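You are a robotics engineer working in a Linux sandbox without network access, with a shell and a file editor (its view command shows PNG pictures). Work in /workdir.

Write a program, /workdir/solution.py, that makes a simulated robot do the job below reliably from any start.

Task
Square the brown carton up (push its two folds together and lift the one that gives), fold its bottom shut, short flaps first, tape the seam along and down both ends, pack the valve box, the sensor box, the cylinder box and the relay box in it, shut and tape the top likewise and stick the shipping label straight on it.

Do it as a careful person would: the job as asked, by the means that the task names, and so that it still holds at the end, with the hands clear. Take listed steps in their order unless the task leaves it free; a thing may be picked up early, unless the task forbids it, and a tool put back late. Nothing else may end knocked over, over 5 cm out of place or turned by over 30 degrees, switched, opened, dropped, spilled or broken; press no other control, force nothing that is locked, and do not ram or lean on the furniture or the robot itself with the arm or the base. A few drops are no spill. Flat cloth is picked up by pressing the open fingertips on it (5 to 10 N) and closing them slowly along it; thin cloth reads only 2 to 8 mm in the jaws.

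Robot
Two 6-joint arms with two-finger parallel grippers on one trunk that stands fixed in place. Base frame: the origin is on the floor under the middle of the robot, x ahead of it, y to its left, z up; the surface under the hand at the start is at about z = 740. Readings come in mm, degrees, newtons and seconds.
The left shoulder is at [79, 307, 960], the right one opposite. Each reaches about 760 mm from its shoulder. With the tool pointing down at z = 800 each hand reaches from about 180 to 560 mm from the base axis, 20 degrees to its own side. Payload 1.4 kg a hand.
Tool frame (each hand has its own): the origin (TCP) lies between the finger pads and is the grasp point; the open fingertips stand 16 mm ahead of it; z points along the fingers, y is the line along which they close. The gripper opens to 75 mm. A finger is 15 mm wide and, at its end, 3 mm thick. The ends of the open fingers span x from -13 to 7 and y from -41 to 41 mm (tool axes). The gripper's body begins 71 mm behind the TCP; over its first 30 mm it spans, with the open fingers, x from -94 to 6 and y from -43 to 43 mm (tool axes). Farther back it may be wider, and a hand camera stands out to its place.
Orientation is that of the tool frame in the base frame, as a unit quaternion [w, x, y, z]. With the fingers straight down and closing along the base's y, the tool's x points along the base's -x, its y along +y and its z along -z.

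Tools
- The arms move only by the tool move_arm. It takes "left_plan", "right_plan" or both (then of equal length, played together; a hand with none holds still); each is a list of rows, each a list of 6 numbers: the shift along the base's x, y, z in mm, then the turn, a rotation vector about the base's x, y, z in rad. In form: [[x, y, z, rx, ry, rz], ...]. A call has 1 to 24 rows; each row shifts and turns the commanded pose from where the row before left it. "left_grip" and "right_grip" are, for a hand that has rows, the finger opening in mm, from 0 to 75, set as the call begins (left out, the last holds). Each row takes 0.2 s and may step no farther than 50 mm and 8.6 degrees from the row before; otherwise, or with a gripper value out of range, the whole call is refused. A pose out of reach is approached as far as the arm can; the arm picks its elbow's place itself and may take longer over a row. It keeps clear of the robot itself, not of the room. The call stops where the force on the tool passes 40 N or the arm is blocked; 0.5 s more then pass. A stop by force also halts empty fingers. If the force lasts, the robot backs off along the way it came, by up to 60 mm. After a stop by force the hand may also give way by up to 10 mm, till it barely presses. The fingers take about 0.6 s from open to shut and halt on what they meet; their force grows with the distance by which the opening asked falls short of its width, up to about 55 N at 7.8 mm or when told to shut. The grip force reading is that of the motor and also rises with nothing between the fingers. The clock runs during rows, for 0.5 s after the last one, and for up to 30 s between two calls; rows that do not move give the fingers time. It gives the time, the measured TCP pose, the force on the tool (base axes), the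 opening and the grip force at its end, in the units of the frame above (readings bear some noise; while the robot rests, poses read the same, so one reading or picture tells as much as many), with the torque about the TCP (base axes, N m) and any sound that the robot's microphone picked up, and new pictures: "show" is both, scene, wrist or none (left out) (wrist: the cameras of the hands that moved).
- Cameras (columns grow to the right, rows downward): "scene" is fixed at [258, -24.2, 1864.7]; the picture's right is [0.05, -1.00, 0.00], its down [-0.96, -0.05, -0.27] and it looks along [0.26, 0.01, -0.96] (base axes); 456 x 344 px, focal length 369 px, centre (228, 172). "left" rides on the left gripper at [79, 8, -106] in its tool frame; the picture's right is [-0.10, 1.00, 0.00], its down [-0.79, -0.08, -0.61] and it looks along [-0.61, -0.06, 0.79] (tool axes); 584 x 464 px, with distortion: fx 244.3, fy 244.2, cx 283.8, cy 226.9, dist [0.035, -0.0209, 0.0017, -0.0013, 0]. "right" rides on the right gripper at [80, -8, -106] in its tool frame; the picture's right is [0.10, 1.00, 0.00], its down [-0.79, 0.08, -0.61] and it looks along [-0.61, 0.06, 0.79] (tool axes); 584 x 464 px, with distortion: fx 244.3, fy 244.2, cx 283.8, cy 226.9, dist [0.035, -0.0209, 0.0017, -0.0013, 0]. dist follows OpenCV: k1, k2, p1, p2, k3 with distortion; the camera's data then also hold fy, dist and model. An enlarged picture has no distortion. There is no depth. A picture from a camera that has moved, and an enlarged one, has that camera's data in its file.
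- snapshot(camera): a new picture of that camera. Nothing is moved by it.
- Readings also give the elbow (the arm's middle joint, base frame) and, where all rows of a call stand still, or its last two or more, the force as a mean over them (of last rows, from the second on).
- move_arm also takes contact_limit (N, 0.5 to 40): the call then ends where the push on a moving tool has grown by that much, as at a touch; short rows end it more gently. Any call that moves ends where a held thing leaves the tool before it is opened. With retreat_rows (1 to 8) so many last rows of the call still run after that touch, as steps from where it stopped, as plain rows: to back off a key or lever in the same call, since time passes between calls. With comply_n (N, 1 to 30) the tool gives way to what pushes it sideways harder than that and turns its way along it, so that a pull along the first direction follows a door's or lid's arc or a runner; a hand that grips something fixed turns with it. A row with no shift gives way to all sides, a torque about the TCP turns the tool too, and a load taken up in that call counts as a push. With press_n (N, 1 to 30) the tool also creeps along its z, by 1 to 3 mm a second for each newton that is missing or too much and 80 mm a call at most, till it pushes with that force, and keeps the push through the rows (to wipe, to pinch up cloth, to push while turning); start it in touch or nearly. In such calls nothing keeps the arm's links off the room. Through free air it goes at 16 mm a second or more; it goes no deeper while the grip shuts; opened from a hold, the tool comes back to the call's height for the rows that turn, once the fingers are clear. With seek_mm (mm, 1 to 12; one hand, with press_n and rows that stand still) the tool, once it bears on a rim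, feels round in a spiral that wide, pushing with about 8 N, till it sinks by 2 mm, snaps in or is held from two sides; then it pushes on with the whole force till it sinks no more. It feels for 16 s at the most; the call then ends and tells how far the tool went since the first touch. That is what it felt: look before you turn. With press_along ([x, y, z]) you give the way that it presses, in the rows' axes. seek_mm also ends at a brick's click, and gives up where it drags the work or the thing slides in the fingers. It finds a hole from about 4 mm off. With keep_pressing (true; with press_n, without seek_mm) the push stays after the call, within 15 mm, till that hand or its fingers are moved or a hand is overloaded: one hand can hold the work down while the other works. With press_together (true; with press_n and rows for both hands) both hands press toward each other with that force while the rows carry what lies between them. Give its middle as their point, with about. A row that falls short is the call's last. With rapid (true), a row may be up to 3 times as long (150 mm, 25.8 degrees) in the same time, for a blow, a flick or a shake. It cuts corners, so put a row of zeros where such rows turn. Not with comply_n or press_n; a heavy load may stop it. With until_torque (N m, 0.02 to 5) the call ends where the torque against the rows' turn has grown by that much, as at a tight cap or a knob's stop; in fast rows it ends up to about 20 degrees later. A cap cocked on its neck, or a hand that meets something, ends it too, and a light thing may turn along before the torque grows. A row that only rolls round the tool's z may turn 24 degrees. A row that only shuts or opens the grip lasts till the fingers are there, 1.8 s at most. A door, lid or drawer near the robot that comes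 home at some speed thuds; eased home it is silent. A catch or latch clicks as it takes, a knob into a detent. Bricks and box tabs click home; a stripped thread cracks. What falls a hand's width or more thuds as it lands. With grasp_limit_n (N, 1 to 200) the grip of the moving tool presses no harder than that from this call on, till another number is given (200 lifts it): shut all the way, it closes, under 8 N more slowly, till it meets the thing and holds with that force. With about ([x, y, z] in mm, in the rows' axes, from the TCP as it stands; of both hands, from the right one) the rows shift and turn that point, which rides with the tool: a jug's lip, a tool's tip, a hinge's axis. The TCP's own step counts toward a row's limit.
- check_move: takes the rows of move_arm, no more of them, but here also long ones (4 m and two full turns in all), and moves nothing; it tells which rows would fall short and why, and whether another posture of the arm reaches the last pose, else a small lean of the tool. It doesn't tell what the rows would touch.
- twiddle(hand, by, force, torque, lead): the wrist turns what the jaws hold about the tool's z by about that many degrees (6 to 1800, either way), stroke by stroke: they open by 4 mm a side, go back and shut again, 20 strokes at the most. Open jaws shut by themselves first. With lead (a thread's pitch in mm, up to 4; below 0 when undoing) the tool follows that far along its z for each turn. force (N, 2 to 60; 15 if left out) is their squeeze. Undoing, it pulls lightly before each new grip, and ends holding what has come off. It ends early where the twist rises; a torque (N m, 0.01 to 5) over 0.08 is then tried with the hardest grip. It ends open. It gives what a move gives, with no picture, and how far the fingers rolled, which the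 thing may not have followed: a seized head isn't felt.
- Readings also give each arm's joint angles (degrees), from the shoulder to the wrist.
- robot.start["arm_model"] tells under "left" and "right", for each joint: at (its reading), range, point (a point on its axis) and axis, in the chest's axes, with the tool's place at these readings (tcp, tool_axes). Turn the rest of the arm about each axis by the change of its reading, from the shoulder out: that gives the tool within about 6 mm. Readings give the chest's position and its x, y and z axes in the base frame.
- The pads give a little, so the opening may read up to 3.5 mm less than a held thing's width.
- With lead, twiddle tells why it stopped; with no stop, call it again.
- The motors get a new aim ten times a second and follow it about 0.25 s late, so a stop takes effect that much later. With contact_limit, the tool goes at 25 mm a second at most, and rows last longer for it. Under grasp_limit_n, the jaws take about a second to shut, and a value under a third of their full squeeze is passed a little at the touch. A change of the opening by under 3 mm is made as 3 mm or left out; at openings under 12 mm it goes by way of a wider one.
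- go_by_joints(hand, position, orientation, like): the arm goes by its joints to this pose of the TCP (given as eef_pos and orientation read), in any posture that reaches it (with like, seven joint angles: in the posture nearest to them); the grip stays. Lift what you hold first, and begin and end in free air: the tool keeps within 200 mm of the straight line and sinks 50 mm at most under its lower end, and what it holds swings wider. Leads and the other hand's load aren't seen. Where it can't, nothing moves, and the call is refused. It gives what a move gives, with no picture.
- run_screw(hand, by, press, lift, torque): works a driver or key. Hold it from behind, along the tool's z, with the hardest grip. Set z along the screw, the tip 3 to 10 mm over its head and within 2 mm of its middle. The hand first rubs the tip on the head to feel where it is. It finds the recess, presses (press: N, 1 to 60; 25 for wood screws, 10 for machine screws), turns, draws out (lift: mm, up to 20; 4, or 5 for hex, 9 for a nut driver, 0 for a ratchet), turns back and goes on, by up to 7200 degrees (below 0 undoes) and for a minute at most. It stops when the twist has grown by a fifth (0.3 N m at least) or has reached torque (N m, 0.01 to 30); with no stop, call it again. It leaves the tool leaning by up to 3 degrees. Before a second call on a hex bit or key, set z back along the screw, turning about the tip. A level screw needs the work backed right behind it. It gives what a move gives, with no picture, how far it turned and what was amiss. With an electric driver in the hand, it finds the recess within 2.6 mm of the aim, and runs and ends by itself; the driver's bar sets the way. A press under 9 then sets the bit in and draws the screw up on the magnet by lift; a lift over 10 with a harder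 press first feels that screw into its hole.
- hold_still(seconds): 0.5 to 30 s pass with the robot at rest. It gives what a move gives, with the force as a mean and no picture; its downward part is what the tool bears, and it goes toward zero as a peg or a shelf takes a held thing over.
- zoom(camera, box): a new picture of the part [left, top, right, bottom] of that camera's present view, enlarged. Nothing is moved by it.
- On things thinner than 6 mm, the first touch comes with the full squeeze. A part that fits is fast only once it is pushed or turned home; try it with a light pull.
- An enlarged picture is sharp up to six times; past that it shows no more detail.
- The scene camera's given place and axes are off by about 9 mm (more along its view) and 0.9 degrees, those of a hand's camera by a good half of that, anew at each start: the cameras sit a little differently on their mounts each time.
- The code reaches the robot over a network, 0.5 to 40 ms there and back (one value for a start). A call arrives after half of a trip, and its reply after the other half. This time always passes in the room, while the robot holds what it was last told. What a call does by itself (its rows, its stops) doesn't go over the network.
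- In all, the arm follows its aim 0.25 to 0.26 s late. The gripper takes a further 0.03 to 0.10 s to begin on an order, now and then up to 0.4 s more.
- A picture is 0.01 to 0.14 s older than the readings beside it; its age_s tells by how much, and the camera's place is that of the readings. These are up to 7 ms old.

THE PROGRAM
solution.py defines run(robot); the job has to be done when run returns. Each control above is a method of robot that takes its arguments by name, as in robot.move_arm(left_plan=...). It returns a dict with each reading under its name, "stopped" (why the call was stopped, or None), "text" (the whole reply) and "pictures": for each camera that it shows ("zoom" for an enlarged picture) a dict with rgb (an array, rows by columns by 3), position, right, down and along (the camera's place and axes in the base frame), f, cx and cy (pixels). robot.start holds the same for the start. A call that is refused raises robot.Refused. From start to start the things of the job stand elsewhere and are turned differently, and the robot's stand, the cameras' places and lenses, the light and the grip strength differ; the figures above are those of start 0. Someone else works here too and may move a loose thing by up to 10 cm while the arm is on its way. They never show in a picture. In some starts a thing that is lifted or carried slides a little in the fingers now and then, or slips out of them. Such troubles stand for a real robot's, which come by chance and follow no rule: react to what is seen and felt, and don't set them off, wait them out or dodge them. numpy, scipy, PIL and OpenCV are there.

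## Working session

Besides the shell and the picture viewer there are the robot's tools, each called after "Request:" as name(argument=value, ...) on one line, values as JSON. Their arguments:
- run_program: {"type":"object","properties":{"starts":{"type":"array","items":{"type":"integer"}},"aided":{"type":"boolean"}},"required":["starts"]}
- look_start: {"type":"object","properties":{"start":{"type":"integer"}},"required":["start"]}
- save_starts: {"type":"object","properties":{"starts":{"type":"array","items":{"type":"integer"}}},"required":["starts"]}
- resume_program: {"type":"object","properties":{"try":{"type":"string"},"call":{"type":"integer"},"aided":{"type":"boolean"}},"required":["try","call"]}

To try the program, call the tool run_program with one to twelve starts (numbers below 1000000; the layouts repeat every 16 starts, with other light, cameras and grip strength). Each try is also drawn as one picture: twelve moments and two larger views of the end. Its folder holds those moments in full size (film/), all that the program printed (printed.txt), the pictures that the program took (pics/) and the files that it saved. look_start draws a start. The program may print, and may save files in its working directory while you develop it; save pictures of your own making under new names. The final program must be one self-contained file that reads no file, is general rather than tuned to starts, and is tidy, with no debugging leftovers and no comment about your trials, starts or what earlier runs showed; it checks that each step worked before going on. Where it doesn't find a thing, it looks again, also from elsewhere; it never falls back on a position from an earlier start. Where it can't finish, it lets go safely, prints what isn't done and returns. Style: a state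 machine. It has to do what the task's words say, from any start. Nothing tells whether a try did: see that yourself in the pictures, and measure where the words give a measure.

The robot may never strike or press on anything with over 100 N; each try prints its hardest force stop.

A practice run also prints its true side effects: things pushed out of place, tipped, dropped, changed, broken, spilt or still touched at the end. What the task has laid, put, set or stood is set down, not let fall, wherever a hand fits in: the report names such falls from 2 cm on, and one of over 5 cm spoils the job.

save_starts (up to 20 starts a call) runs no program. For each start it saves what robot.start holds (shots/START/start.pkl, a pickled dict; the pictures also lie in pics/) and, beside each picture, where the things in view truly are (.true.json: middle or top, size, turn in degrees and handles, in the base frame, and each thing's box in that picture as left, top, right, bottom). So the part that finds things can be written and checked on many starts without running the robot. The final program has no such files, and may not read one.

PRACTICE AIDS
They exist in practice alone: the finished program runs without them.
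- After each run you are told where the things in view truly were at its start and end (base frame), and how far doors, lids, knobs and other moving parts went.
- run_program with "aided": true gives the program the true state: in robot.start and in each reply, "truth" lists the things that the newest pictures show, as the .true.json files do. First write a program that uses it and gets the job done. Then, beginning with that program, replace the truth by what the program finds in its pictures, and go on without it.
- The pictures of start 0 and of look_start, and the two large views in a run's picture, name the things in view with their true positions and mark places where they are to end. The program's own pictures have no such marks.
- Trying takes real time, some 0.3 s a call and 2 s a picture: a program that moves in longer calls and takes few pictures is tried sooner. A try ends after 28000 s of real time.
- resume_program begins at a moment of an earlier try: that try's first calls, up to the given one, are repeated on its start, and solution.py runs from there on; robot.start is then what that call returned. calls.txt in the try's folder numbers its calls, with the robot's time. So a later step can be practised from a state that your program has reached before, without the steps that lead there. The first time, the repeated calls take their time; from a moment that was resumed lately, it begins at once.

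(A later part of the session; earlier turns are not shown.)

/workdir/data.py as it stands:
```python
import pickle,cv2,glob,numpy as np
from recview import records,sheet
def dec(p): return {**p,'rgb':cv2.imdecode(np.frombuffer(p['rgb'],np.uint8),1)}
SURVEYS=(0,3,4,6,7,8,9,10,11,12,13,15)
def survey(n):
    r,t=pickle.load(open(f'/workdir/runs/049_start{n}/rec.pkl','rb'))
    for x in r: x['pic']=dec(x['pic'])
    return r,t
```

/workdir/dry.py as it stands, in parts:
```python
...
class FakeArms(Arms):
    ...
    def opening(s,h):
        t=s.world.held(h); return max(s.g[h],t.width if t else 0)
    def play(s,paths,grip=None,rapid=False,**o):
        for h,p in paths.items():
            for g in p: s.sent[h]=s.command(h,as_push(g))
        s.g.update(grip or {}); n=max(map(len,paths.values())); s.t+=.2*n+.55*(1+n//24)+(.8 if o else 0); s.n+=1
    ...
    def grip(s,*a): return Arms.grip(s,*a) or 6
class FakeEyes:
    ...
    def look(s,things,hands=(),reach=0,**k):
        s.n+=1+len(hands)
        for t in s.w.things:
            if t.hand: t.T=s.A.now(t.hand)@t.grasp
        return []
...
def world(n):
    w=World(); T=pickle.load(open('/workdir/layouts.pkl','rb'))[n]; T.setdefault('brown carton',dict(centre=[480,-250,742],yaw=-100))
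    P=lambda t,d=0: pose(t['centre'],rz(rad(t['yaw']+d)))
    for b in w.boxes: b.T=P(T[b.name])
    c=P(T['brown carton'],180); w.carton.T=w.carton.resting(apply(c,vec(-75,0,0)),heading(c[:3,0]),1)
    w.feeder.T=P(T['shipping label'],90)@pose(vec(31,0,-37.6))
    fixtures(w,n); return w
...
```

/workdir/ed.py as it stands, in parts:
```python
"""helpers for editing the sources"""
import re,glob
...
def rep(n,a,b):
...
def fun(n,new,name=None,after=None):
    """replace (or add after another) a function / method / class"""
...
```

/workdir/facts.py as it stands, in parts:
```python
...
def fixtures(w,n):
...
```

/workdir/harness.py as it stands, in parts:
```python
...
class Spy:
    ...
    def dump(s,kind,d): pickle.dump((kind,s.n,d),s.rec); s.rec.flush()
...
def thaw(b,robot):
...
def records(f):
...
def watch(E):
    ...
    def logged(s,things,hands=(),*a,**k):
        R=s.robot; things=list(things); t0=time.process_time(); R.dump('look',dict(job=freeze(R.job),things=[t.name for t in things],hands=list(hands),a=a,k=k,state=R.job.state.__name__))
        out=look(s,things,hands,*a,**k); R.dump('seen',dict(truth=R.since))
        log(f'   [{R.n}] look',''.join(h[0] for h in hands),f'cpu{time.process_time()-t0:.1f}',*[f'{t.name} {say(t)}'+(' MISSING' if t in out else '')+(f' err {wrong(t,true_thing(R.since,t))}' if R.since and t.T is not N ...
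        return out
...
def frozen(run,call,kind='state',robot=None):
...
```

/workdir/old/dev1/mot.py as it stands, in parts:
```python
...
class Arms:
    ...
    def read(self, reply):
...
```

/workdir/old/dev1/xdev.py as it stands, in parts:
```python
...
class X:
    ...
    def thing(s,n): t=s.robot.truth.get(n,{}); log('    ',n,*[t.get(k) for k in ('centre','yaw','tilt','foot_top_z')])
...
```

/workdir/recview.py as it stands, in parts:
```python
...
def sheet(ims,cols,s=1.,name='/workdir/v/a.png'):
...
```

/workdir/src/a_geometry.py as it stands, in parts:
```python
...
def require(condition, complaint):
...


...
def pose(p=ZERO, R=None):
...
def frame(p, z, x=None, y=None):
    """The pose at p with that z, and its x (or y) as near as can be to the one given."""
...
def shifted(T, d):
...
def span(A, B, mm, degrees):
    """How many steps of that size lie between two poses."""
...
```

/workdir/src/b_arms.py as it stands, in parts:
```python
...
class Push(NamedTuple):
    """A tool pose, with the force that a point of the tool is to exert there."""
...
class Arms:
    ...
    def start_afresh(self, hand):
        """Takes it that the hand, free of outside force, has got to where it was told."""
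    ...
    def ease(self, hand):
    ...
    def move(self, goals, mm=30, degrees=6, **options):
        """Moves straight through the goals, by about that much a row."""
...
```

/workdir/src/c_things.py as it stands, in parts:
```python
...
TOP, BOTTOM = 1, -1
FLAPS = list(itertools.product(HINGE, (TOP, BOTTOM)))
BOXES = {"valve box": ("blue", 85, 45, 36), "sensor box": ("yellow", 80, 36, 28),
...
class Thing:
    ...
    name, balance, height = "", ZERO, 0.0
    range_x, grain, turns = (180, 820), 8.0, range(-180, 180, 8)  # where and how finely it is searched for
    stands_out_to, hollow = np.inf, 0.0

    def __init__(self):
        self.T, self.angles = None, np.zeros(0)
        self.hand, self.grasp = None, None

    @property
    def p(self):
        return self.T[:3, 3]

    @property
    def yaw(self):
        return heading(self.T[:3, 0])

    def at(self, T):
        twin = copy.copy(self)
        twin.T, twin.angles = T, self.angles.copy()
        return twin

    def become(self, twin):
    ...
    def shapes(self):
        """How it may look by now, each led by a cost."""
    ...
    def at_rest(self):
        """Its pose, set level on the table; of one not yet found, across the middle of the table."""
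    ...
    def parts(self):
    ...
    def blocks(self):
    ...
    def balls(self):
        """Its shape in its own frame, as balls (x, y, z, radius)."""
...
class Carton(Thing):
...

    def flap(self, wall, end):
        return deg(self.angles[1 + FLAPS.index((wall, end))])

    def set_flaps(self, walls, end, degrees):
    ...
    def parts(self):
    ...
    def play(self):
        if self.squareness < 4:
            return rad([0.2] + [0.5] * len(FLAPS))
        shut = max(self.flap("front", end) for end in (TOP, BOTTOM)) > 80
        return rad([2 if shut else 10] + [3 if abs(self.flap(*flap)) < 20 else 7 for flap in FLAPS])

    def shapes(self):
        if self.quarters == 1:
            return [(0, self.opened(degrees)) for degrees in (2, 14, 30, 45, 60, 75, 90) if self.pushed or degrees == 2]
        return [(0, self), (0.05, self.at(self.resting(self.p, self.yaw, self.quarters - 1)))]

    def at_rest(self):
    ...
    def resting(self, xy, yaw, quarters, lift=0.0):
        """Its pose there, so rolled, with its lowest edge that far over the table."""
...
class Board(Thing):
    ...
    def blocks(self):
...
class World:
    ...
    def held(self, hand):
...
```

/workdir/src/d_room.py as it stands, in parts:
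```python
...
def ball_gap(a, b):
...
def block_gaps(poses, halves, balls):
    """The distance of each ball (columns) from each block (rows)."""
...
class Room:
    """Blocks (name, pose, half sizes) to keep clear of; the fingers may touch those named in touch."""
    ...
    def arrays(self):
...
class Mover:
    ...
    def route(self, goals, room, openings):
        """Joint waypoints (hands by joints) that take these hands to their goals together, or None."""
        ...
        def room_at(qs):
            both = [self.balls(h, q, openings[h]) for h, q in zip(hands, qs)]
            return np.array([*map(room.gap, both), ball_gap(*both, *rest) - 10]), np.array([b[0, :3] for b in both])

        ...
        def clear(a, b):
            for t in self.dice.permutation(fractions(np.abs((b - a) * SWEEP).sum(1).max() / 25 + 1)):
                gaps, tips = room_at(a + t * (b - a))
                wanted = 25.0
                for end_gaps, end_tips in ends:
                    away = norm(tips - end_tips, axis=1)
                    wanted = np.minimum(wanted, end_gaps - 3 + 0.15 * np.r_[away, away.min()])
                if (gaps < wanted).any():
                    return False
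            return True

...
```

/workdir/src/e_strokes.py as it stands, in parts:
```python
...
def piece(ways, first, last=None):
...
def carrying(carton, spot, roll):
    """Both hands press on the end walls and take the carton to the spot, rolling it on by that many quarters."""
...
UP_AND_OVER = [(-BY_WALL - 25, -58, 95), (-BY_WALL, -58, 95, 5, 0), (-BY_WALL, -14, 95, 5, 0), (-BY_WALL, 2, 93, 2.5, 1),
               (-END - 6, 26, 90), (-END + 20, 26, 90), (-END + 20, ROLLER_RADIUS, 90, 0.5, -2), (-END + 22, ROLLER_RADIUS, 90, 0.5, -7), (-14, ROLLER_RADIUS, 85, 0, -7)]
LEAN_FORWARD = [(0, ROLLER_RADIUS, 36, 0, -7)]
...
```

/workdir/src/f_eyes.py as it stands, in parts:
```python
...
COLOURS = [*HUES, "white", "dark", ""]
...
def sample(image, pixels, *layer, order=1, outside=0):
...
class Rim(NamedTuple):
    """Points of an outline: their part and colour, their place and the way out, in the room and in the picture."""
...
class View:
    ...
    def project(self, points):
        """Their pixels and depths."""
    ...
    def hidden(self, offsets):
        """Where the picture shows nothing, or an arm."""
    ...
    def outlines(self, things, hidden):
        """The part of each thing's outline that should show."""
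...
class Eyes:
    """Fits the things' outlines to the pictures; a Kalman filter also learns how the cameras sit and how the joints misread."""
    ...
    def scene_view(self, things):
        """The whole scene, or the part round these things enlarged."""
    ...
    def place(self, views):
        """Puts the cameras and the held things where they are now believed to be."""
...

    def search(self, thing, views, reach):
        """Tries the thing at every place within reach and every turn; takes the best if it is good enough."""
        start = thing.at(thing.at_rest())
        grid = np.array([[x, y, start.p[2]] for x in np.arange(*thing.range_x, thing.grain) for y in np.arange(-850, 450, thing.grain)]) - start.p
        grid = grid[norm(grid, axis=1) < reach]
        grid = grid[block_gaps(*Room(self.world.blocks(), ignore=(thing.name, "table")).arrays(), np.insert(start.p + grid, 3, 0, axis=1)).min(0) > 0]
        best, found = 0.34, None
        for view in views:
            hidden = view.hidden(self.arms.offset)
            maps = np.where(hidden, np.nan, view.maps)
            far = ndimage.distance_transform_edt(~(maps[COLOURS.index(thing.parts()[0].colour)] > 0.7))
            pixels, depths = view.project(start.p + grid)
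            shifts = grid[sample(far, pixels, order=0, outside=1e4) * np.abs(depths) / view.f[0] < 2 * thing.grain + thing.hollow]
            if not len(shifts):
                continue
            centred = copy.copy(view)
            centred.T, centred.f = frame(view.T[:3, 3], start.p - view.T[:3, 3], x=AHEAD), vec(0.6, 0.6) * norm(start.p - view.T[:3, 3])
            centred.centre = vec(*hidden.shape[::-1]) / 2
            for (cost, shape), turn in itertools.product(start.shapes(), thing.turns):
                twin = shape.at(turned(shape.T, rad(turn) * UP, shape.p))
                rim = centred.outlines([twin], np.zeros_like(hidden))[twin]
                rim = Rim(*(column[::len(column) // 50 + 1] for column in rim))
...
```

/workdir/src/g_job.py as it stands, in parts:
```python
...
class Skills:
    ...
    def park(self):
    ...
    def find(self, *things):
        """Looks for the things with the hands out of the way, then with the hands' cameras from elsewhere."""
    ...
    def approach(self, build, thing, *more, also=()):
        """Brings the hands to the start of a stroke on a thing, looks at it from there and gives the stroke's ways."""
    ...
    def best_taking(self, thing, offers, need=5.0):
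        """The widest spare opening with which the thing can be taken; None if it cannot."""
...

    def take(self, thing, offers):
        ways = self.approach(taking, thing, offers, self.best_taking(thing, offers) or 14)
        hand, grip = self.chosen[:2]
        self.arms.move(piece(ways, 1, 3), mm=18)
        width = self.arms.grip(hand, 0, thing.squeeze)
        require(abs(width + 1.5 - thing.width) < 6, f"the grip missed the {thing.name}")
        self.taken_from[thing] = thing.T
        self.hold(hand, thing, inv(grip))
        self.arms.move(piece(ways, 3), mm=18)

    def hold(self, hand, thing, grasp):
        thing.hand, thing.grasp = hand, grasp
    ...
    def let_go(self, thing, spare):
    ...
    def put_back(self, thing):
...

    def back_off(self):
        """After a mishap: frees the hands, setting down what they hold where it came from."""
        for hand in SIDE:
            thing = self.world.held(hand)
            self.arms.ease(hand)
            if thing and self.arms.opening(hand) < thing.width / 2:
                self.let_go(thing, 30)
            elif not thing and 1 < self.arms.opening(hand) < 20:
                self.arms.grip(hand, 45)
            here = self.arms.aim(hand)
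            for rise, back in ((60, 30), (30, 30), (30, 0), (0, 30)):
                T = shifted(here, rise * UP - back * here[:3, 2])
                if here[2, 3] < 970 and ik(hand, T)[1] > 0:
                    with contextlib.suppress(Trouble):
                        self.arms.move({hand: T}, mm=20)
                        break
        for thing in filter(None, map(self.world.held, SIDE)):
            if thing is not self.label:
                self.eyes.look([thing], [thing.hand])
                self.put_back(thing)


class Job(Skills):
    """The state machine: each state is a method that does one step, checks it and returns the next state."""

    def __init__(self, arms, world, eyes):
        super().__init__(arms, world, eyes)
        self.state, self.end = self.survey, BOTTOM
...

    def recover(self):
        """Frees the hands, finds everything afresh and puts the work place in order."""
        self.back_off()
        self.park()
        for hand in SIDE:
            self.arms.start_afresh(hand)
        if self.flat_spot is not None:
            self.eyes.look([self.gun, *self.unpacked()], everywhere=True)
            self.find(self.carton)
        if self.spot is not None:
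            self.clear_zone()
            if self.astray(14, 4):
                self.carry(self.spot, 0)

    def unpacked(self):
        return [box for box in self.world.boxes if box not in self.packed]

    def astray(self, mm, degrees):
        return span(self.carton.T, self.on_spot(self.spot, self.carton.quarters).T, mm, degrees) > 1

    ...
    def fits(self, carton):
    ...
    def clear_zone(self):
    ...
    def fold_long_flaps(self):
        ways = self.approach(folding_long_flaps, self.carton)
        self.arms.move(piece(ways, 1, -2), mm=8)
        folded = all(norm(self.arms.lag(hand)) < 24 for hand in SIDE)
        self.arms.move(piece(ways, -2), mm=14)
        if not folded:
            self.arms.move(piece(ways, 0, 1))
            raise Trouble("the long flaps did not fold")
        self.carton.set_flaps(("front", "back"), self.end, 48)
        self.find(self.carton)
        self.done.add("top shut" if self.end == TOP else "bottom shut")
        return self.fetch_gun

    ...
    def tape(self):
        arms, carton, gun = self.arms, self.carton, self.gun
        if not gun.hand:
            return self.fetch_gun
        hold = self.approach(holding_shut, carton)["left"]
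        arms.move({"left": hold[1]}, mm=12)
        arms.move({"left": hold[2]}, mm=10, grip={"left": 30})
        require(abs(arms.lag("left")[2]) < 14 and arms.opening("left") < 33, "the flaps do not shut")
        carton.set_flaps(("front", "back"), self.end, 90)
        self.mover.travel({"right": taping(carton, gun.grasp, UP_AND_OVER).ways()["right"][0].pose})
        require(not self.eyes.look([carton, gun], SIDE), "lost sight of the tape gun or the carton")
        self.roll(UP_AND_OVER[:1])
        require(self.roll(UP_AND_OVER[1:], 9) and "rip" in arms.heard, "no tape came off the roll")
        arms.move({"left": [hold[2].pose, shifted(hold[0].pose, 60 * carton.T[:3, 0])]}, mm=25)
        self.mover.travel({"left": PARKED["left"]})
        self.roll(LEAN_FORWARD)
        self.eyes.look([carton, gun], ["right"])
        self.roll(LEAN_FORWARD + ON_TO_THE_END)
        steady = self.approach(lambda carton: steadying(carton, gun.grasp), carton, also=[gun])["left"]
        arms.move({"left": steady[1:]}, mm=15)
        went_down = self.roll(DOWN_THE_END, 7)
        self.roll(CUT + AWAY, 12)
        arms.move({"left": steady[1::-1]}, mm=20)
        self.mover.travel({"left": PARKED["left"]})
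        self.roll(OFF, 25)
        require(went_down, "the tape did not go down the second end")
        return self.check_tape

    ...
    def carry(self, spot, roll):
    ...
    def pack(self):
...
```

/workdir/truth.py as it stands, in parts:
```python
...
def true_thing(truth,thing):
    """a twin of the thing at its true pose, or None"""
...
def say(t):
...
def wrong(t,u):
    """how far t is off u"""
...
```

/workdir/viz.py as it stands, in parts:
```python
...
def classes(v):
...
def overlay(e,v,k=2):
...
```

```bash
cd /workdir; cat viz.py | head -40; cat > replay.py <<'E'
"""replays a recorded look offline: j,views,d = setup(run,call)"""
import sys; sys.path[:0]=['/workdir/src','/workdir']
from harness import *
class Fake:
    class Refused(Exception): pass
    def __init__(s,pics): s.pics=pics; s.job=None
    def nxt(s):
        d=s.pics.pop(0); p=dict(d['pic']); p['rgb']=cv2.imdecode(np.frombuffer(p['rgb'],np.uint8),1); return {'pictures':{d['key']:p}}
    def snapshot(s,camera): return s.nxt()
    def zoom(s,camera,box): return s.nxt()
    def hold_still(s,seconds): return s.after or s.job.arms.reply
def setup(run,call):
    """call: the number on the look's log line"""
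    rs=list(records(f'/workdir/runs/{run}/rec.pkl'))
    e=[i for i,(k,n,d) in enumerate(rs) if k=='seen' and n==call][0]; b=max(i for i in range(e) if rs[i][0]=='look')
    R=Fake([d for k,n,d in rs[b:e] if k=='pic']); d=rs[b][2]; j=thaw(d['job'],R); R.job=j; R.after=rs[e][2].get('reply'); R.truth=rs[e][2]['truth']
    things=[t for n in d['things'] for t in j.world.things if t.name==n]
    return j,things,d
def relook(run,call):
    j,things,d=setup(run,call); out=j.eyes.look(things,d['hands'],*d['a'],**d['k']); T=j.arms.robot.truth
    print(run,call,*[f'{t.name} {say(t)}'+(' MISSING' if t in out else '')+(f' err {wrong(t,true_thing(T,t))}' if T and t.T is not None else '')+' %d/%d;'%j.eyes.tally.get(t.name,(0,0)) for t in things]); return j
E
python - <<'E'
import re
s=open('/workdir/harness.py').read()
s=s.replace("R.dump('seen',dict(truth=R.since))","R.dump('seen',dict(truth=R.since,reply={k:v for k,v in s.arms.reply.items() if k!='pictures'}))")
open('/workdir/harness.py','w').write(s)
E
cat > t.py <<'E'
from replay import *
import inspect,textwrap,f_eyes
src=textwrap.dedent(inspect.getsource(Eyes.search)).replace('best, found = 0.34','print(len(grid)); best, found = -1').replace('if not len(shifts):','print(view.camera,len(shifts))\n        if not len(shifts):')
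exec(src,vars(f_eyes)); Eyes.search=f_eyes.search
for c in (3,7):
    j,th,d=setup('063_start4',c); E=j.eyes
    vs=[E.scene_view(()),*map(E.hand_view,d['hands'])]; E.place(vs)
    for v in vs:
        j.gun.T=None; print(E.search(j.gun,[v],np.inf),E.score,say(j.gun))
    cv2.imwrite(f'v/m{c}.png',np.uint8(np.hstack([vs[-1].maps[1],vs[-1].maps[3]]).clip(0,1)*255))
E
export OMP_NUM_THREADS=1; python t.py
```

```text
import sys; sys.path.insert(0,'/workdir/src')
from f_eyes import *
COL=dict(brown=(150,100,50),orange=(255,130,0),yellow=(255,255,0),red=(255,0,0),green=(0,220,0),blue=(0,80,255))
def classes(v):
    M=dict(zip(COLOURS,v.maps)); im=np.repeat((100+100*M['white'])[...,None],3,2); im[M['dark']>0]=20
    for c,k in COL.items(): im[M[c]>.9]=k
    return im.clip(0,255).astype(np.uint8)[...,::-1]
def overlay(e,v,k=2):
    im=(v.rgb*150).clip(0,255).astype(np.uint8)[...,::-1]; h=v.hidden(e.arms.offset); im=cv2.resize(im,None,fx=k,fy=k)
    cv2.drawContours(im,[c*k for c in cv2.findContours(np.uint8(h),cv2.RETR_LIST,1)[0]],-1,(255,0,255),1)
    for t,rim in v.outlines(e.world.known(),h).items():
        if not len(rim.part): continue
        m=v.misses(rim,3*np.hypot(.8,.8*rim.scale))
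        for p,x in zip(rim.pixel,m): cv2.circle(im,tuple(np.int32((p+.5)*k)),2,(0,0,255) if np.isnan(x) else (0,255,0),-1)
    return im
11947
scene 362
True 0.27916667 (620,-714,769) y118
11948
scene 281
True 0.19999999 (572,-714,769) y38
11948
right 452
True 0.18297875 (620,-642,769) y-138
```

```bash
cd /workdir; cat > t.py <<'E'
from replay import *
import viz,recview
ims=[]
for c in (3,7):
    j,th,d=setup('063_start4',c); E=j.eyes
    vs=[E.scene_view(()),*map(E.hand_view,d['hands'])]; E.place(vs)
    ims+=[viz.classes(vs[-1])]
    print([ (k,v['centre'],v['yaw']) for k,v in j.arms.robot.truth.items() if 'gun' in k])
    j.gun.T=pose(vec(600,-696,769),rz(rad(20)))
    if 'red tape gun' in j.arms.robot.truth: j.gun.T=true_thing(j.arms.robot.truth,j.gun).T
    ims+=[viz.overlay(E,vs[-1])]
recview.sheet(ims,2,1.)
E
python t.py; sed -n '/def outlines/,/def find_fingertips/p' src/f_eyes.py
```

```text
[]
[('red tape gun', [569.0, -696.0, 769.0], 10.0)]
    def outlines(self, things, hidden):
        """The part of each thing's outline that should show."""
        canvas, eye, rims = np.full(hidden.shape, len(COLOURS), np.int16), self.T[:3, 3], {}
        for number, thing in enumerate(sorted(things, key=lambda t: -norm(t.p - eye)), 1):
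            rows = []
            for k, part in sorted(enumerate(thing.parts()), key=lambda p: -norm(apply(thing.T, p[1].pose[:3, 3]) - eye)):
                T, colour = thing.T @ part.pose, COLOURS.index(part.colour)
                corners, points, a, b = wireframe(tuple(part.half), part.drum)
                self.paint(canvas, apply(T, np.vstack([corners, points])), 16 * number + max(colour, WARM))
                rays = points - apply(inv(T), eye)
                on = ((rays * a).sum(1) * (rays * b).sum(1) < 0) & bool(part.colour)
                out = np.abs((rays * b).sum(1))[on, None] * a[on] + np.abs((rays * a).sum(1))[on, None] * b[on]
                rows.append((np.full(len(out), k), np.full(len(out), colour), apply(T, points[on]), out @ T[:3, :3].T))
            rims[thing] = number, self.rim(*map(np.concatenate, zip(*rows)))
        canvas[hidden] = HIDDEN
        for thing, (number, rim) in rims.items():
            inside, outside = (sample(canvas, rim.pixel + d * rim.normal, order=0, outside=HIDDEN) for d in (-2.5, 2.5))
            own = np.maximum(rim.colour, WARM)
            shows = (inside == 16 * number + own) & (outside % 16 != own) & (outside != HIDDEN)
            shows &= (rim.scale > 0) & (rim.point[:, 2] < TABLE + thing.stands_out_to)
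            rims[thing] = Rim(*(column[shows] for column in rim))
        return rims

    def rim(self, part, colour, point, out):
        out = out / norm(out, axis=1, keepdims=True)
        pixel, depth = self.project(point)
        normal = out @ self.T[:3, :2]
        length = norm(normal, axis=1)
        return Rim(part, colour, point, out, pixel, normal / length[:, None], self.f[0] / depth / length)

    def misses(self, rim, reach):
        """How many pixels farther out than each point its colour ends; nan where it does not within reach."""
        steps = np.arange(-int(reach.max()) - 3, int(reach.max()) + 4)
        profiles = sample(self.maps, rim.pixel[:, None] + steps[:, None] * rim.normal[:, None], rim.colour[:, None])
        drops = ndimage.correlate1d(profiles, vec(1, 1, 1, 0, -1, -1, -1) / 3) * (np.abs(steps) <= reach[:, None])
        best = (drops * (1 - 0.25 * (steps / reach[:, None]) ** 2)).argmax(1)
        across = rim.pixel[:, None] + (steps[best, None] + np.arange(-3, 4))[..., None] * rim.normal[:, None]
        changes = (np.diff(sample(self.rgb.transpose(2, 0, 1), across[:, :, None], np.arange(3)), axis=1) ** 2).sum(2) + 1e-9
        return np.where(drops.max(1) > 0.4, steps[best] + changes @ np.arange(-2.5, 3) / changes.sum(1), np.nan)

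    def find_fingertips(self, tool):
```

View /workdir/v/a.png

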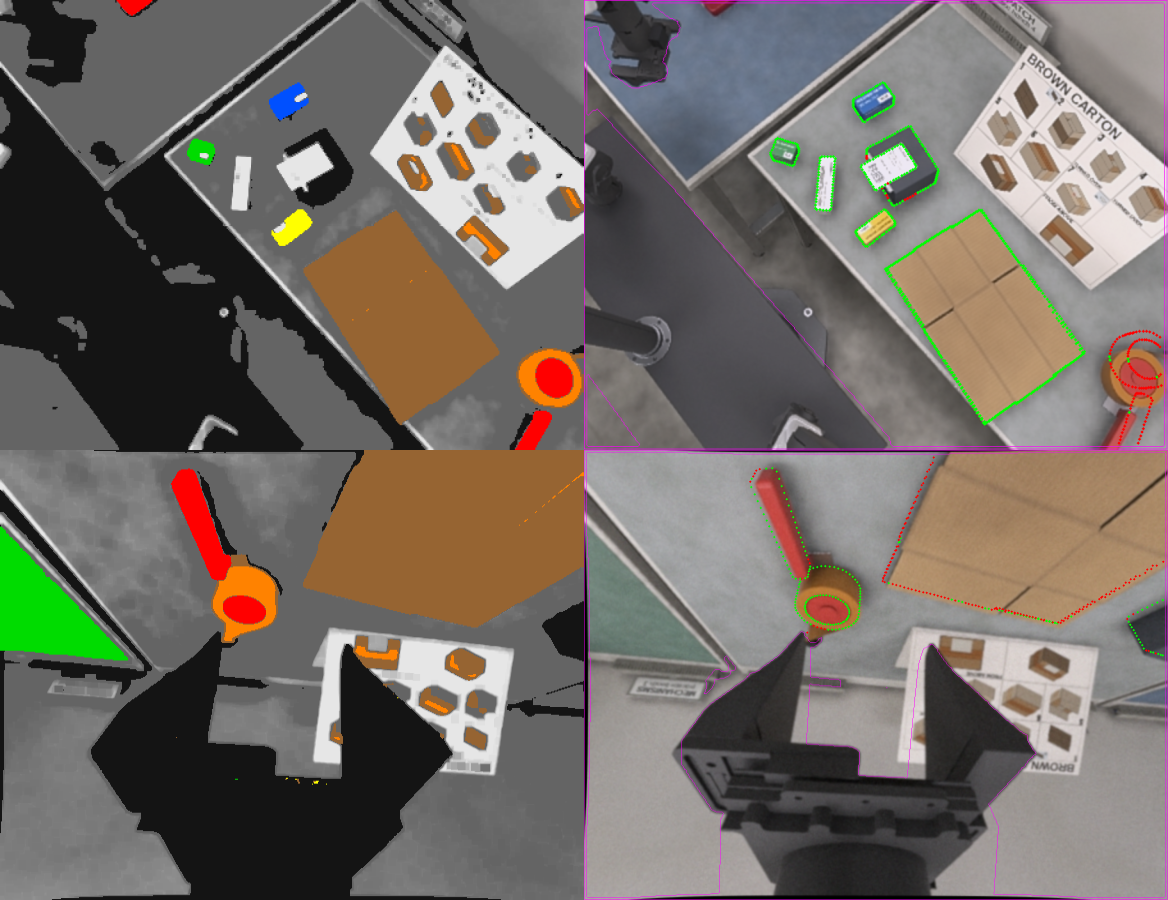

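```bash
cd /workdir; cat > /tmp/e.py <<'E'
from ed import *
rep('e','(-END + 20, 26, 90), (-END + 20, ROLLER_RADIUS, 90, 0.5, -2), (-END + 22,','(-END + 17, 26, 90), (-END + 17, ROLLER_RADIUS, 90, 0.5, -2), (-END + 20,')
fun('f','''
    def search(self, thing, views, reach):
        """Tries the thing at every place within reach and every turn; takes the best if it is good enough."""
        start = thing.at(thing.at_rest())
        grid = np.array([[x, y, start.p[2]] for x in np.arange(*thing.range_x, thing.grain) for y in np.arange(-850, 450, thing.grain)])
        grid = grid[norm(grid - start.p, axis=1) < reach]
        grid = grid[block_gaps(*Room(self.world.blocks(), ignore=(thing.name, "table")).arrays(), np.insert(grid, 3, 0, axis=1)).min(0) > 0]
        tries = (found for view in views for found in view.matches(start, grid, view.hidden(self.arms.offset)))
        score, twin = max(tries, key=lambda found: found[0], default=(0, None))
        self.score = score
        if score > 0.34:
            thing.become(twin)
        return score > 0.34
''')
fun('f','''
    def matches(self, thing, places, hidden):
        """The best of the places in each region for each shape and turn of the thing, led by how well it fits."""
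        maps, eye = np.where(hidden, np.nan, self.maps), self.T[:3, 3]
        far = ndimage.distance_transform_edt(~(maps[COLOURS.index(thing.parts()[0].colour)] > 0.7))
        pixels, depths = self.project(places)
        places = places[sample(far, pixels, order=0, outside=1e4) * np.abs(depths) / self.f[0] < 2 * thing.grain + thing.hollow]
        regions = np.round((places - thing.p) / max(0.3 * (eye[2] - TABLE), 140)) @ (1, 100, 0)
        for region in (places[regions == number] for number in np.unique(regions)):
            middle, centred = region.mean(0), copy.copy(self)
            centred.T, centred.f = frame(eye, middle - eye, x=AHEAD), vec(0.6, 0.6) * norm(middle - eye)
            centred.centre = vec(*hidden.shape[::-1]) / 2
            for (cost, shape), turn in itertools.product(thing.shapes(), thing.turns):
                twin = shape.at(pose(middle + (shape.p - middle) * UP, rz(rad(turn)) @ shape.T[:3, :3]))
                rim = centred.outlines([twin], np.zeros_like(hidden))[twin]
                rim = Rim(*(column[::len(column) // 50 + 1] for column in rim))
                points = (region - middle)[:, None] + rim.point
                inside, outside = (sample(maps, self.project(points + d * rim.out)[0], rim.colour, order=0, outside=np.nan)
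                                   for d in np.outer((-1, 1), thing.grain * np.resize((0.6, 1.2), len(rim.part)))[..., None])
                scores = np.nan_to_num(inside - outside - 0.2).sum(1) / max(len(rim.part), 1) - cost
                yield scores.max(), twin.at(shifted(twin.T, region[scores.argmax()] - middle))
''',after='misses')
E
PYTHONPATH=. python /tmp/e.py; cat > t.py <<'E'
from replay import *
for r,c in (('063_start4',2),('063_start4',3),('063_start4',7),('063_start7',2),('063_start7',3),('063_start7',7)):
    t=time.time(); j=relook(r,c); print(j.eyes.score,time.time()-t)
E
python t.py | cut -c1-300; cat surveytest.py | head -40;  ./lg 063_start3 140 175 | cut -c1-220
```

```text
import sys,time; sys.path.insert(0,'src')
from f_eyes import *
from data import *
from viz import *
from truth import *
import facts
def load(n):
    s=pickle.load(open(f'shots/{n}/start.pkl','rb'))
    class R: start=s
    a=Arms(R); w=World(); e=Eyes(R,a,w); r,t=survey(n); views={}
    for tag in dict.fromkeys(x['tag'] for x in r):
        a.reply=dict(a.reply)
        for x in r:
            h=x['camera']
            if x['tag']==tag and h in SIDE and tag!='start':
                p=x['pic']; T=frame(p['position'],p['along'],x=p['right'])@inv(e.mount[h]); a.reply[h+'_joint angles']=np.insert(deg(ik(h,T)[0]),2,0); a.reply[h+'_opening']=74.9 if tag=='park' else 0
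        views[tag]=[View('scene' if x['camera']=='zoom' else x['camera'],x['pic'],a,e.greys) for x in r if x['tag']==tag]
    return e,views,t
def first(e,views,verbose=True):
    w=e.world; out=[]
    for th in w.things:
        if th in (w.label,w.board): continue
        t0=time.time(); ok=e.search(th,views['park'][:1],np.inf) or e.search(th,views['park'][1:3],np.inf); ok and e.loosen(th); out.append(f'{th.name[:3]} {e.score:.2f} {time.time()-t0:.1f}s')
    if verbose: print('  search',*out,sep='; ')
def report(e,t):
    print('    ',*[f'{th.name[:3]} {(th.p-u.p).round().astype(int)}{deg(wrap(th.yaw-u.yaw)):.0f} {e.tally.get(th.name,(0,0))[0]}/{e.tally.get(th.name,(0,0))[1]}' for th in e.world.known() for u in [true_thing(t,th)] if u and th.name[:3] not in ('sen','rel')],*[f'{deg(o)}{(BASE[h]-NOMINAL_BASE[h]).round()}' for h,o in e.arms.offset.items()],sep='; ')
if __name__=='__main__':
  for n in map(int,sys.argv[1:]):
    e,views,t=load(n); w=e.world; print(n); first(e,views)
    vs=views['park']+views['start'][1:]
    t0=time.time(); print('  refuted',[x.name for x in e.fit(vs,w.known())],f'{time.time()-t0:.1f}s', 'board',say(w.board),e.tally.get('board')); report(e,t)
    for tag in list(views)[2:]:
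        print('  refuted',[x.name for x in e.fit(views[tag],w.known())]); report(e,t); vs=vs+views[tag]
    e.place(vs); sheet([overlay(e,v) for v in vs],3,1.1)
 [140] look lr cpu0.4 carton (432,-126,818) y119 roll-90 sq88 lb101 rb89 fb92 bb91 err [-3.7 2 0] [0 -0.1 0] 395/397;
 [141] carry t271 L lag[0 2 -3] F[4 -6 -1] g50.5 R lag[4 -2 2] F[-4 6 -1] g0.0 | (434,-126,818) y118 roll-90 sq87 lb102 rb94 fb91 bb90
 [142] carry t275 L lag[5 -2 6] F[0 1 1] g50.5 R lag[0 0 -1] F[0 0 0] g0.0 | (427,-231,792) y117 roll0 sq87 lb101 rb94 fb91 bb90
 [146] look lr cpu0.4 carton (423,-231,793) y117 roll0 sq88 lb101 rb88 fb89 bb89 err [-4.3 0.5 0.3] [0.2 0.3 0.1] 367/375;
== [146] turn_over t276 wall245 pics48
== [146] pack t276 wall245 pics48
 [147] approach t280 L lag[0 0 0] F[0 0 1] g50.5 
 [148] approach t285 R lag[2 2 7] F[0 0 2] g75.0 | (417,-221,792) y119 roll0 sq87 lb101 rb88 fb91 bb90
 [151] look r cpu0.3 valve box (435,138,758) y169 err [-4.6 1.6 -0.1] [0.2 -0.1 0.2] 50/51;
 [152] take t288 R lag[0 0 -2] F[0 0 0] g75.0 | (417,-221,792) y119 roll0 sq87 lb101 rb94 fb91 bb90
 [153] grip t290 R lag[0 2 0] F[0 0 0] g49.6 
!! pack: the grip missed the valve box
 [154] back_off t292 R lag[2 5 11] F[0 0 2] g45.7 
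 [155] park t296 R lag[-1 -1 5] F[0 0 2] g45.7 | (416,-221,792) y119 roll0 sq87 lb101 rb88 fb89 bb89 lt2 ft3
 refuted valve box 0/52
 search valve box 0.34 None
 [156] look cpu0.4 tape gun (412,-496,769) y22 err [-4.1 0.1 0] [0 0 0.6] 177/186; valve box (435,138,758) y169 MISSING err [305.4 735.6 -201] [0 0 -12.8] 0/0; sensor box (569,314,754) y60 err [-2.6 2.8 0] [0 0 -0.3] 44/
 [157] park t298 L lag[2 0 2] F[0 0 1] g50.5 R lag[-1 -1 -1] F[0 0 -1] g45.7 | (417,-221,792) y119 roll0 sq87 lb101 rb88 fb89 bb89 lt2 ft3
 search carton 0.72 (408,-214,792) y122 roll0 sq87 lb101 rb88 fb89 bb89 lt2 ft3
 refuted valve box 0/52
 search valve box 0.34 None
 [158] look cpu0.7 carton (413,-218,792) y120 roll0 sq88 lb101 rb88 fb89 bb89 lt2 ft3 err [-3.1 2.9 0.1] [-0.1 -0.1 0.9] 333/335;
!! pack: no clear way to carry the carton
 [159] park t299 L lag[2 1 1] F[0 0 1] g50.5 R lag[0 0 1] F[0 0 1] g45.7 
 refuted valve box 0/52
 search valve box 0.34 None
 [160] look cpu0.4 tape gun (412,-496,769) y22 err [-4.1 0.1 0] [0 0 0.6] 182/189; valve box (435,138,758) y169 MISSING err [306.4 736.6 -205] [0 0 -12.8] 0/0; sensor box (569,314,754) y60 err [-2.6 2.9 0] [0 0 0] 44/44;
 [161] park t300 L lag[0 0 -1] F[0 0 -2] g50.5 R lag[0 -1 -4] F[0 -1 -3] g45.7 | (416,-221,792) y119 roll0 sq87 lb101 rb88 fb88 bb89 lt2 ft3
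 search carton 0.74 (408,-214,792) y120 roll0 sq88 lb101 rb88 fb88 bb89 lt2 ft3
 refuted valve box 0/52
 search valve box 0.34 None
 [162] look cpu0.7 carton (413,-218,792) y120 roll0 sq88 lb102 rb88 fb88 bb90 lt2 ft3 err [-3.1 3 0] [0.2 0.2 0.7] 331/334;
!! pack: no clear way to carry the carton
 [163] park t302 L lag[-1 0 1] F[0 0 -1] g50.5 R lag[0 0 -2] F[0 0 0] g45.7 | (416,-221,792) y119 roll0 sq87 lb102 rb88 fb88 bb90 lt2 ft3
 refuted valve box 0/52
 search valve box 0.34 None
 [164] look cpu0.4 tape gun (412,-496,769) y22 err [-4.1 0 0] [0 0 0.6] 181/190; valve box (435,138,758) y169 MISSING err [307.4 736.6 -207] [0 0 -13.8] 0/0; sensor box (569,314,754) y60 err [-2.7 3 0] [0 0 -0.2] 44/44; 
 [165] park t303 R lag[0 -2 0] F[0 0 -1] g45.7 | (416,-221,792) y119 roll0 sq87 lb102 rb88 fb87 bb90 lt2 ft3
 search carton 0.72 (408,-214,792) y120 roll0 sq88 lb102 rb88 fb87 bb90 lt2 ft3
 refuted valve box 0/52
 search valve box 0.34 None
 [166] look cpu0.7 carton (413,-218,792) y120 roll0 sq88 lb102 rb88 fb87 bb90 lt2 ft3 err [-3.1 3.1 0] [0.2 0.2 0.7] 330/333;
!! pack: no clear way to carry the carton
 [167] park t305 L lag[1 0 -1] F[0 0 -1] g50.5 R lag[0 -1 0] F[0 0 0] g45.7 
 refuted valve box 0/52
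 search valve box 0.34 None
 [168] look cpu0.3 tape gun (412,-496,769) y22 err [-4.1 0 0] [0 0 0.6] 181/190; valve box (435,138,758) y169 MISSING err [307.4 735.6 -206] [0 0 -12.8] 0/0; sensor box (569,314,754) y60 err [-2.6 3.2 0] [0 0 0] 44/44; c
 [169] park t306 L lag[0 1 2] F[0 0 0] g50.5 | (416,-221,792) y119 roll0 sq87 lb102 rb88 fb86 bb90 lt2 ft3
 search carton 0.72 (408,-214,792) y120 roll0 sq88 lb102 rb88 fb86 bb90 lt2 ft3
 refuted valve box 0/52
 search valve box 0.34 None
 [170] look cpu0.8 carton (413,-218,792) y120 roll0 sq88 lb102 rb88 fb86 bb90 lt2 ft3 err [-3.2 3.1 0] [0.2 0.2 0.7] 331/334;
!! pack: no clear way to carry the carton
 [171] park t308 L lag[1 0 1] F[0 0 2] g50.5 
 refuted valve box 0/52
 search valve box 0.34 None
 [172] look cpu0.3 tape gun (412,-496,769) y22 err [-4.2 0 0] [0 0 0.6] 182/191; valve box (435,138,758) y169 MISSING err [307.4 735.6 -206] [0 0 -12.8] 0/0; sensor box (569,314,754) y60 err [-2.6 3.3 0] [0 0 -0.2] 44/44
 [173] park t309 L lag[-2 -1 -2] F[0 0 -1] g50.5 | (416,-221,792) y119 roll0 sq87 lb102 rb88 fb85 bb90 lt2 ft3
 search carton 0.74 (408,-214,792) y120 roll0 sq88 lb102 rb88 fb85 bb90 lt2 ft3
 refuted valve box 0/52
 search valve box 0.34 None
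 [174] look cpu0.7 carton (413,-218,792) y120 roll0 sq88 lb102 rb88 fb85 bb90 lt2 ft3 err [-3.2 3.2 0] [0.2 0.2 0.7] 332/336;
!! pack: no clear way to carry the carton
 [175] park t310 L lag[-1 0 1] F[0 0 -2] g50.5 
 refuted valve box 0/52
 search valve box 0.34 NoneTraceback (most recent call last):
  File "/workdir/t.py", line 3, in <module>
    t=time.time(); j=relook(r,c); print(j.eyes.score,time.time()-t)
                     ~~~~~~^^^^^
  File "/workdir/replay.py", line 20, in relook
    j,things,d=setup(run,call); out=j.eyes.look(things,d['hands'],*d['a'],**d['k']); T=j.arms.robot.truth
                                    ~~~~~~~~~~~^^^^^^^^^^^^^^^^^^^^^^^^^^^^^^^^^^^^
  File "/workdir/src/f_eyes.py", line 358, in look
    while refuted := self.fit(views + self.unused, [thing for thing in self.world.known() if thing not in missing]):
                     ~~~~~~~~^^^^^^^^^^^^^^^^^^^^^^^^^^^^^^^^^^^^^^^^^^^^^^^^^^^^^^^^^^^^^^^^^^^^^^^^^^^^^^^^^^^^^^
  File "/workdir/src/f_eyes.py", line 302, in fit
    tips = [view.find_fingertips(self.tool(view)) if view.camera in SIDE else [] for view in views]
            ~~~~~~~~~~~~~~~~~~~~^^^^^^^^^^^^^^^^^
  File "/workdir/src/f_eyes.py", line 171, in find_fingertips
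    match = cv2.matchTemplate(np.minimum(self.light[v - 34:v + 35, u - 34:u + 35], 0.9), np.float32(drawn[v - 10:v + 11, u - 10:u + 11]), cv2.TM_CCOEFF_NORMED)
                                         ~~~~~~~~~~^^^^^^^^^^^^^^^^^^^^^^^^^^^^^^
TypeError: 'Shape' object is not subscriptable
```

```bash
cd /workdir; sed -i 's/R.job=j; R.after/R.job=j; j.eyes.unused=[]; R.after/' replay.py; export OMP_NUM_THREADS=1; python t.py | cut -c1-200; cat > t1.py <<'E'
from replay import *
j=frozen('063_start3',146); M=j.mover; A=j.arms
def drive(hands,way,grip):
    room=Room(j.world.blocks()); print(hands,len(way))
    for a,b in zip(way,way[1:]):
        out=[]
        for t in np.linspace(0,1,13):
            for h,q in zip(hands,a+t*(b-a)):
                g=block_gaps(*room.arrays(),M.balls(h,q,grip.get(h))); k=np.unravel_index(g.argmin(),g.shape); out.append(f'{g.min():.0f}:{room.names[k[0]][7:]}:{k[1]}')
        print(fk(hands[0],a[0])[:3,3].round(),fk(hands[0],b[0])[:3,3].round(),*out,sep=' | ')
    for h,q in zip(hands,way[-1]): A.goal[h]=Push(fk(h,q)); A.reply[h+'_joint angles']=np.insert(deg(q-A.offset[h]),2,0)
    if 'right' in hands: print(j.chosen[2:]); raise SystemExit
M.drive=drive
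j.pack()
E
python t1.py
```

```text
063_start4 2 carton (472,-400,746) y78 roll90 sq2  err [-11.2 -13.5  -0.2] [ 0.3 -0.1 -1.5] 349/350; feeder (564,-60,777) y-14 err ? 117/127; valve box (638,106,758) y170 err [  1.4 -19.4  -0.1] [ 0. 
0.76593727 2.414503335952759
063_start4 3 tape gun (557,-701,769) y9 err ? 128/128;
0.4978723 0.4387962818145752
063_start4 7 tape gun (564,-698,769) y10 err [-5.  -2.5 -0.1] [-0.1  0.  -0.5] 223/231;
0.5173912 0.930206298828125
063_start7 2 carton (518,-376,746) y74 roll90 sq2  err [ -8.4 -13.7  -0.2] [ 0.1 -0.1  0. ] 351/351; feeder (761,-71,777) y13 err ? 116/126; valve box (519,136,758) y85 err [ -7.9 -22.5  -0. ] [0.  0.
0.63167316 1.9704480171203613
063_start7 3 tape gun ? MISSING 0/0;
1.4537718e-09 0.37430405616760254
063_start7 7 tape gun (617,-699,769) y10 err [-2.3 -2.9  0. ] [-0. -0. -0.] 162/167;
0.4888888 1.0467414855957031
('left',) 3
[350. -95. 787.] | [392. -20. 802.] | 14::30 | 16::30 | 19::30 | 21::30 | 23::30 | 25::0 | 26::0 | 28::0 | 29::0 | 31::0 | 32::0 | 34::0 | 35::0
[392. -20. 802.] | [270. 400. 975.] | 35::0 | 28:r box top:30 | 38:r box top:30 | 29:ox :0 | 35:label:1 | 50:label:1 | 67::42 | 67::42 | 68::42 | 68::42 | 68::42 | 68::42 | 68::42
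('right',) 4
[ 502. -363.  798.] | [ 530. -449.  888.] | -12:n blade:17 | -12:n blade:17 | -4:n blade:17 | 5:n blade:17 | 12:n roll:10 | 15:n roll:10 | 20:n roll:10 | 23::8 | 25::8 | 28::8 | 32::8 | 38::8 | 44::8
[ 530. -449.  888.] | [431. 108. 903.] | 44::8 | 21::8 | 9::31 | 2:front flap 1:4 | 9::31 | 17:front flap 1:6 | 21:front flap 1:6 | 24:front flap 1:6 | 27:front flap 1:6 | 40:front flap 1:6 | 52::42 | 52::42 | 52::42
[431. 108. 903.] | [429. 134. 832.] | 52::42 | 53::42 | 53::42 | 53::42 | 53::42 | 53::42 | 53::42 | 53::42 | 53::42 | 54::42 | 49:ox :1 | 43:ox :1 | 37:ox :1
[-8, -12]
```

```bash
cd /workdir; cat > /tmp/e.py <<'E'
from ed import *
fun('d','''
    def gaps(self, balls):
        gaps = block_gaps(self.poses, self.halves, balls)
        gaps[self.touched, :2 * len(FINGER)] = np.inf
        return gaps.min(1)

    def gap(self, balls):
        return self.gaps(balls).min()
''',name='gap')
rep('d','''            return np.array([*map(room.gap, both), ball_gap(*both, *rest) - 10]), np.array([b[0, :3] for b in both])''',
'''            apart = ball_gap(*both, *rest) - 10
            return np.array([[*room.gaps(balls), apart] for balls in both]), np.array([balls[0, :3] for balls in both])''')
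rep('d','''                    away = norm(tips - end_tips, axis=1)
                    wanted = np.minimum(wanted, end_gaps - 3 + 0.15 * np.r_[away, away.min()])
''','''                    wanted = np.minimum(wanted, np.minimum(end_gaps - 3, 0.7 * end_gaps) + 0.15 * norm(tips - end_tips, axis=1, keepdims=True))
''')
fun('d','''
    def travel(self, goals, grip=None):
        """Takes the hands through free air to their goals, together if that is clear, else in turn; jaws shut first and open last."""
        grip = grip or {}
        goals = {h: T for h, T in goals.items() if h in grip or span(T, self.arms.aim(h), 1, 1) > 1}
        require(all(ik(h, T)[1] > -0.02 for h, T in goals.items()), "a hand's goal is out of reach")
        room = Room(self.world.blocks())
        wider = {h: opening for h, opening in grip.items() if opening > self.arms.opening(h) + 3}
        narrower = {h: opening for h, opening in grip.items() if h not in wider}
        while goals:
            for hands in dict.fromkeys([tuple(goals), *((h,) for h in goals)]):
                way = self.route({h: goals[h] for h in hands}, room, narrower)
                if way is not None:
                    break
            require(way is not None, "no clear route for the arm")
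            self.drive(hands, way, {h: narrower[h] for h in hands if h in narrower})
            goals = {h: T for h, T in goals.items() if h not in hands}
        if wider:
            self.arms.play({h: [self.arms.aim(h)] for h in wider}, wider)
''')
rep('d','self.balls(h, q, openings[h])','self.balls(h, q, openings.get(h))')
rep('c','''    def flap(self, wall, end):''','''    @property
    def upper(self):
        return BOTTOM if self.quarters == 2 else TOP

    def flap(self, wall, end):''')
rep('c','''        return rad([2 if shut else 10] + [3 if abs(self.flap(*flap)) < 20 else 7 for flap in FLAPS])''',
'''        return rad([2 if shut else 10] + [3 if self.flap(wall, end) < 20 else 7 if end == self.upper else 0.2 for wall, end in FLAPS])''')
rep('c','''        return [(0, self), (0.05, self.at(self.resting(self.p, self.yaw, self.quarters - 1)))]
''','''        sprung = self.at(self.T)
        sprung.set_flaps(LONG, self.upper, min(self.flap("front", self.upper), SPRUNG))
        return [(0, self), (0.02, sprung), (0.05, self.at(self.resting(self.p, self.yaw, self.quarters - 1)))]
''')
rep('c','''FLAPS = list(''','''LONG, SPRUNG = ("front", "back"), 48.0  # the long flaps, and the angle to which they spring back from shut
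FLAPS = list(''')
rep('g','self.carton.set_flaps(("front", "back"), self.end, 48)','self.carton.set_flaps(LONG, self.end, SPRUNG)')
rep('g','carton.set_flaps(("front", "back"), self.end, 90)','carton.set_flaps(LONG, self.end, 90)')
fun('g','''
    def take(self, thing, offers):
        ways = self.approach(taking, thing, offers, self.best_taking(thing, offers) or 14)
        hand, grip = self.chosen[:2]
        self.arms.move(piece(ways, 1, 3), mm=18)
        require(-7 < self.arms.grip(hand, 0, thing.squeeze) - thing.width < 13, f"the grip missed the {thing.name}")
        self.taken_from[thing] = thing.T
        self.hold(hand, thing, inv(grip))
        self.arms.move(piece(ways, 3), mm=18)
        require(abs(self.arms.opening(hand) - thing.width) < 6, f"the {thing.name} does not sit in the jaws")
''')
fun('g','''
    def back_off(self):
        """After a mishap: takes all force off the hands, lets go of what they pinch and draws them back."""
        arms = self.arms
        for hand in SIDE:
            arms.ease(hand)
        arms.play({hand: [arms.aim(hand)] for hand in SIDE})
        for hand in SIDE:
            thing, here = self.world.held(hand), arms.aim(hand)
            if thing and arms.opening(hand) < thing.width / 2:
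                self.let_go(thing, 30)
            elif not thing and arms.pinching(hand):
                arms.grip(hand, min(arms.opening(hand) + 35, 75))
            for rise, back in ((60, 30), (30, 30), (30, 0), (0, 30)):
                T = shifted(here, rise * UP - back * here[:3, 2])
                if here[2, 3] < 970 and ik(hand, T)[1] > 0:
                    with contextlib.suppress(Trouble):
                        arms.move({hand: T}, mm=20)
                        break

    def empty_hands(self):
        """Sets what the hands hold down where it came from."""
        for thing in filter(None, map(self.world.held, SIDE)):
            if thing is not self.label:
                self.eyes.look([thing], [thing.hand])
                self.put_back(thing)
''')
fun('g','''
    def recover(self):
        """Frees the hands, finds everything afresh and puts the work place in order."""
        self.back_off()
        if self.flat_spot is not None:
            self.eyes.look([self.carton], SIDE, everywhere=True)
        self.park()
        self.empty_hands()
        self.park()
        for hand in SIDE:
            self.arms.start_afresh(hand)
        if self.flat_spot is not None:
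            self.eyes.look([self.gun, *self.unpacked()], everywhere=True)
            self.find(self.carton)
        if self.spot is not None:
            self.clear_zone()
            if self.astray(14, 4) and self.mover.can(carrying(self.carton, self.spot, 0), -4):
                self.carry(self.spot, 0)
''')
fun('b','''
    def pinching(self, hand):
        return self.opening(hand) > 1 and self.reply[hand + "_finger_force"] > 5
''',after='opening')
E
PYTHONPATH=. python /tmp/e.py; grep -n "travel(" src/*.py dry.py | cut -c1-150; cp stub.py solution.py; cat stub.py; cat why.py | head -30
```

```text
src/d_room.py:192:    def travel(self, goals, grip=None):
src/g_job.py:40:        self.mover.travel({**idle, **goals}, grip)
src/g_job.py:466:        self.mover.travel({"right": taping(carton, gun.grasp, UP_AND_OVER).ways()["right"][0].pose})
src/g_job.py:471:        self.mover.travel({"left": PARKED["left"]})
src/g_job.py:480:        self.mover.travel({"left": PARKED["left"]})
import sys; sys.path.insert(0,'/workdir')
from harness import play
def run(robot): play(robot,mishaps=4)
from dry import *
def limit(j,st,ignore=LOOSE):
    """best slack of a stroke and what limits it"""
    room=j.mover.room(st,ignore); b=-1e9; bo=None
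    for _,*o in st.options:
        s=j.mover.slack(st,o,room,b)
        if s>b: b,bo=s,o
    W=st.ways(bo); c=[]
    for k in range(max(map(len,W.values()))):
        both=[]
        for h,w in W.items():
            q,m=ik(h,w[min(k,len(w)-1)].pose); c.append((2*deg(m),f'{h[0]}{k}:J{np.minimum(q-Q_LOW,Q_HIGH-q).argmin()+1 if np.minimum(q-Q_LOW,Q_HIGH-q).min()<=m+1e-6 else "reach"}'))
            B=st.balls(h,q); both.append(B); g=block_gaps(room.poses,room.halves,B); g[room.touched,:18]=np.inf; i,n=np.unravel_index(g.argmin(),g.shape); c.append((g.min(),f'{h[0]}{k}:b{n}-{room.names[i]}'))
        both+=list(st.rest)
        if len(both)==2:
            a,d=both; g=norm(a[:,None,:3]-d[None,:,:3],axis=2)-a[:,None,3]-d[None,:,3]-10; i,n=np.unravel_index(g.argmin(),g.shape); c.append((g.min(),f'{k}:b{i}-b{n}'))
    return f'{b:.0f}({min(c)[1]})'
def job(n):
    w=world(n); A=FakeArms(); A.world=w; return Job(A,w,FakeEyes(w,A))
S=lambda x,y,a: pose(vec(x,y,740),rz(rad(a)))
```

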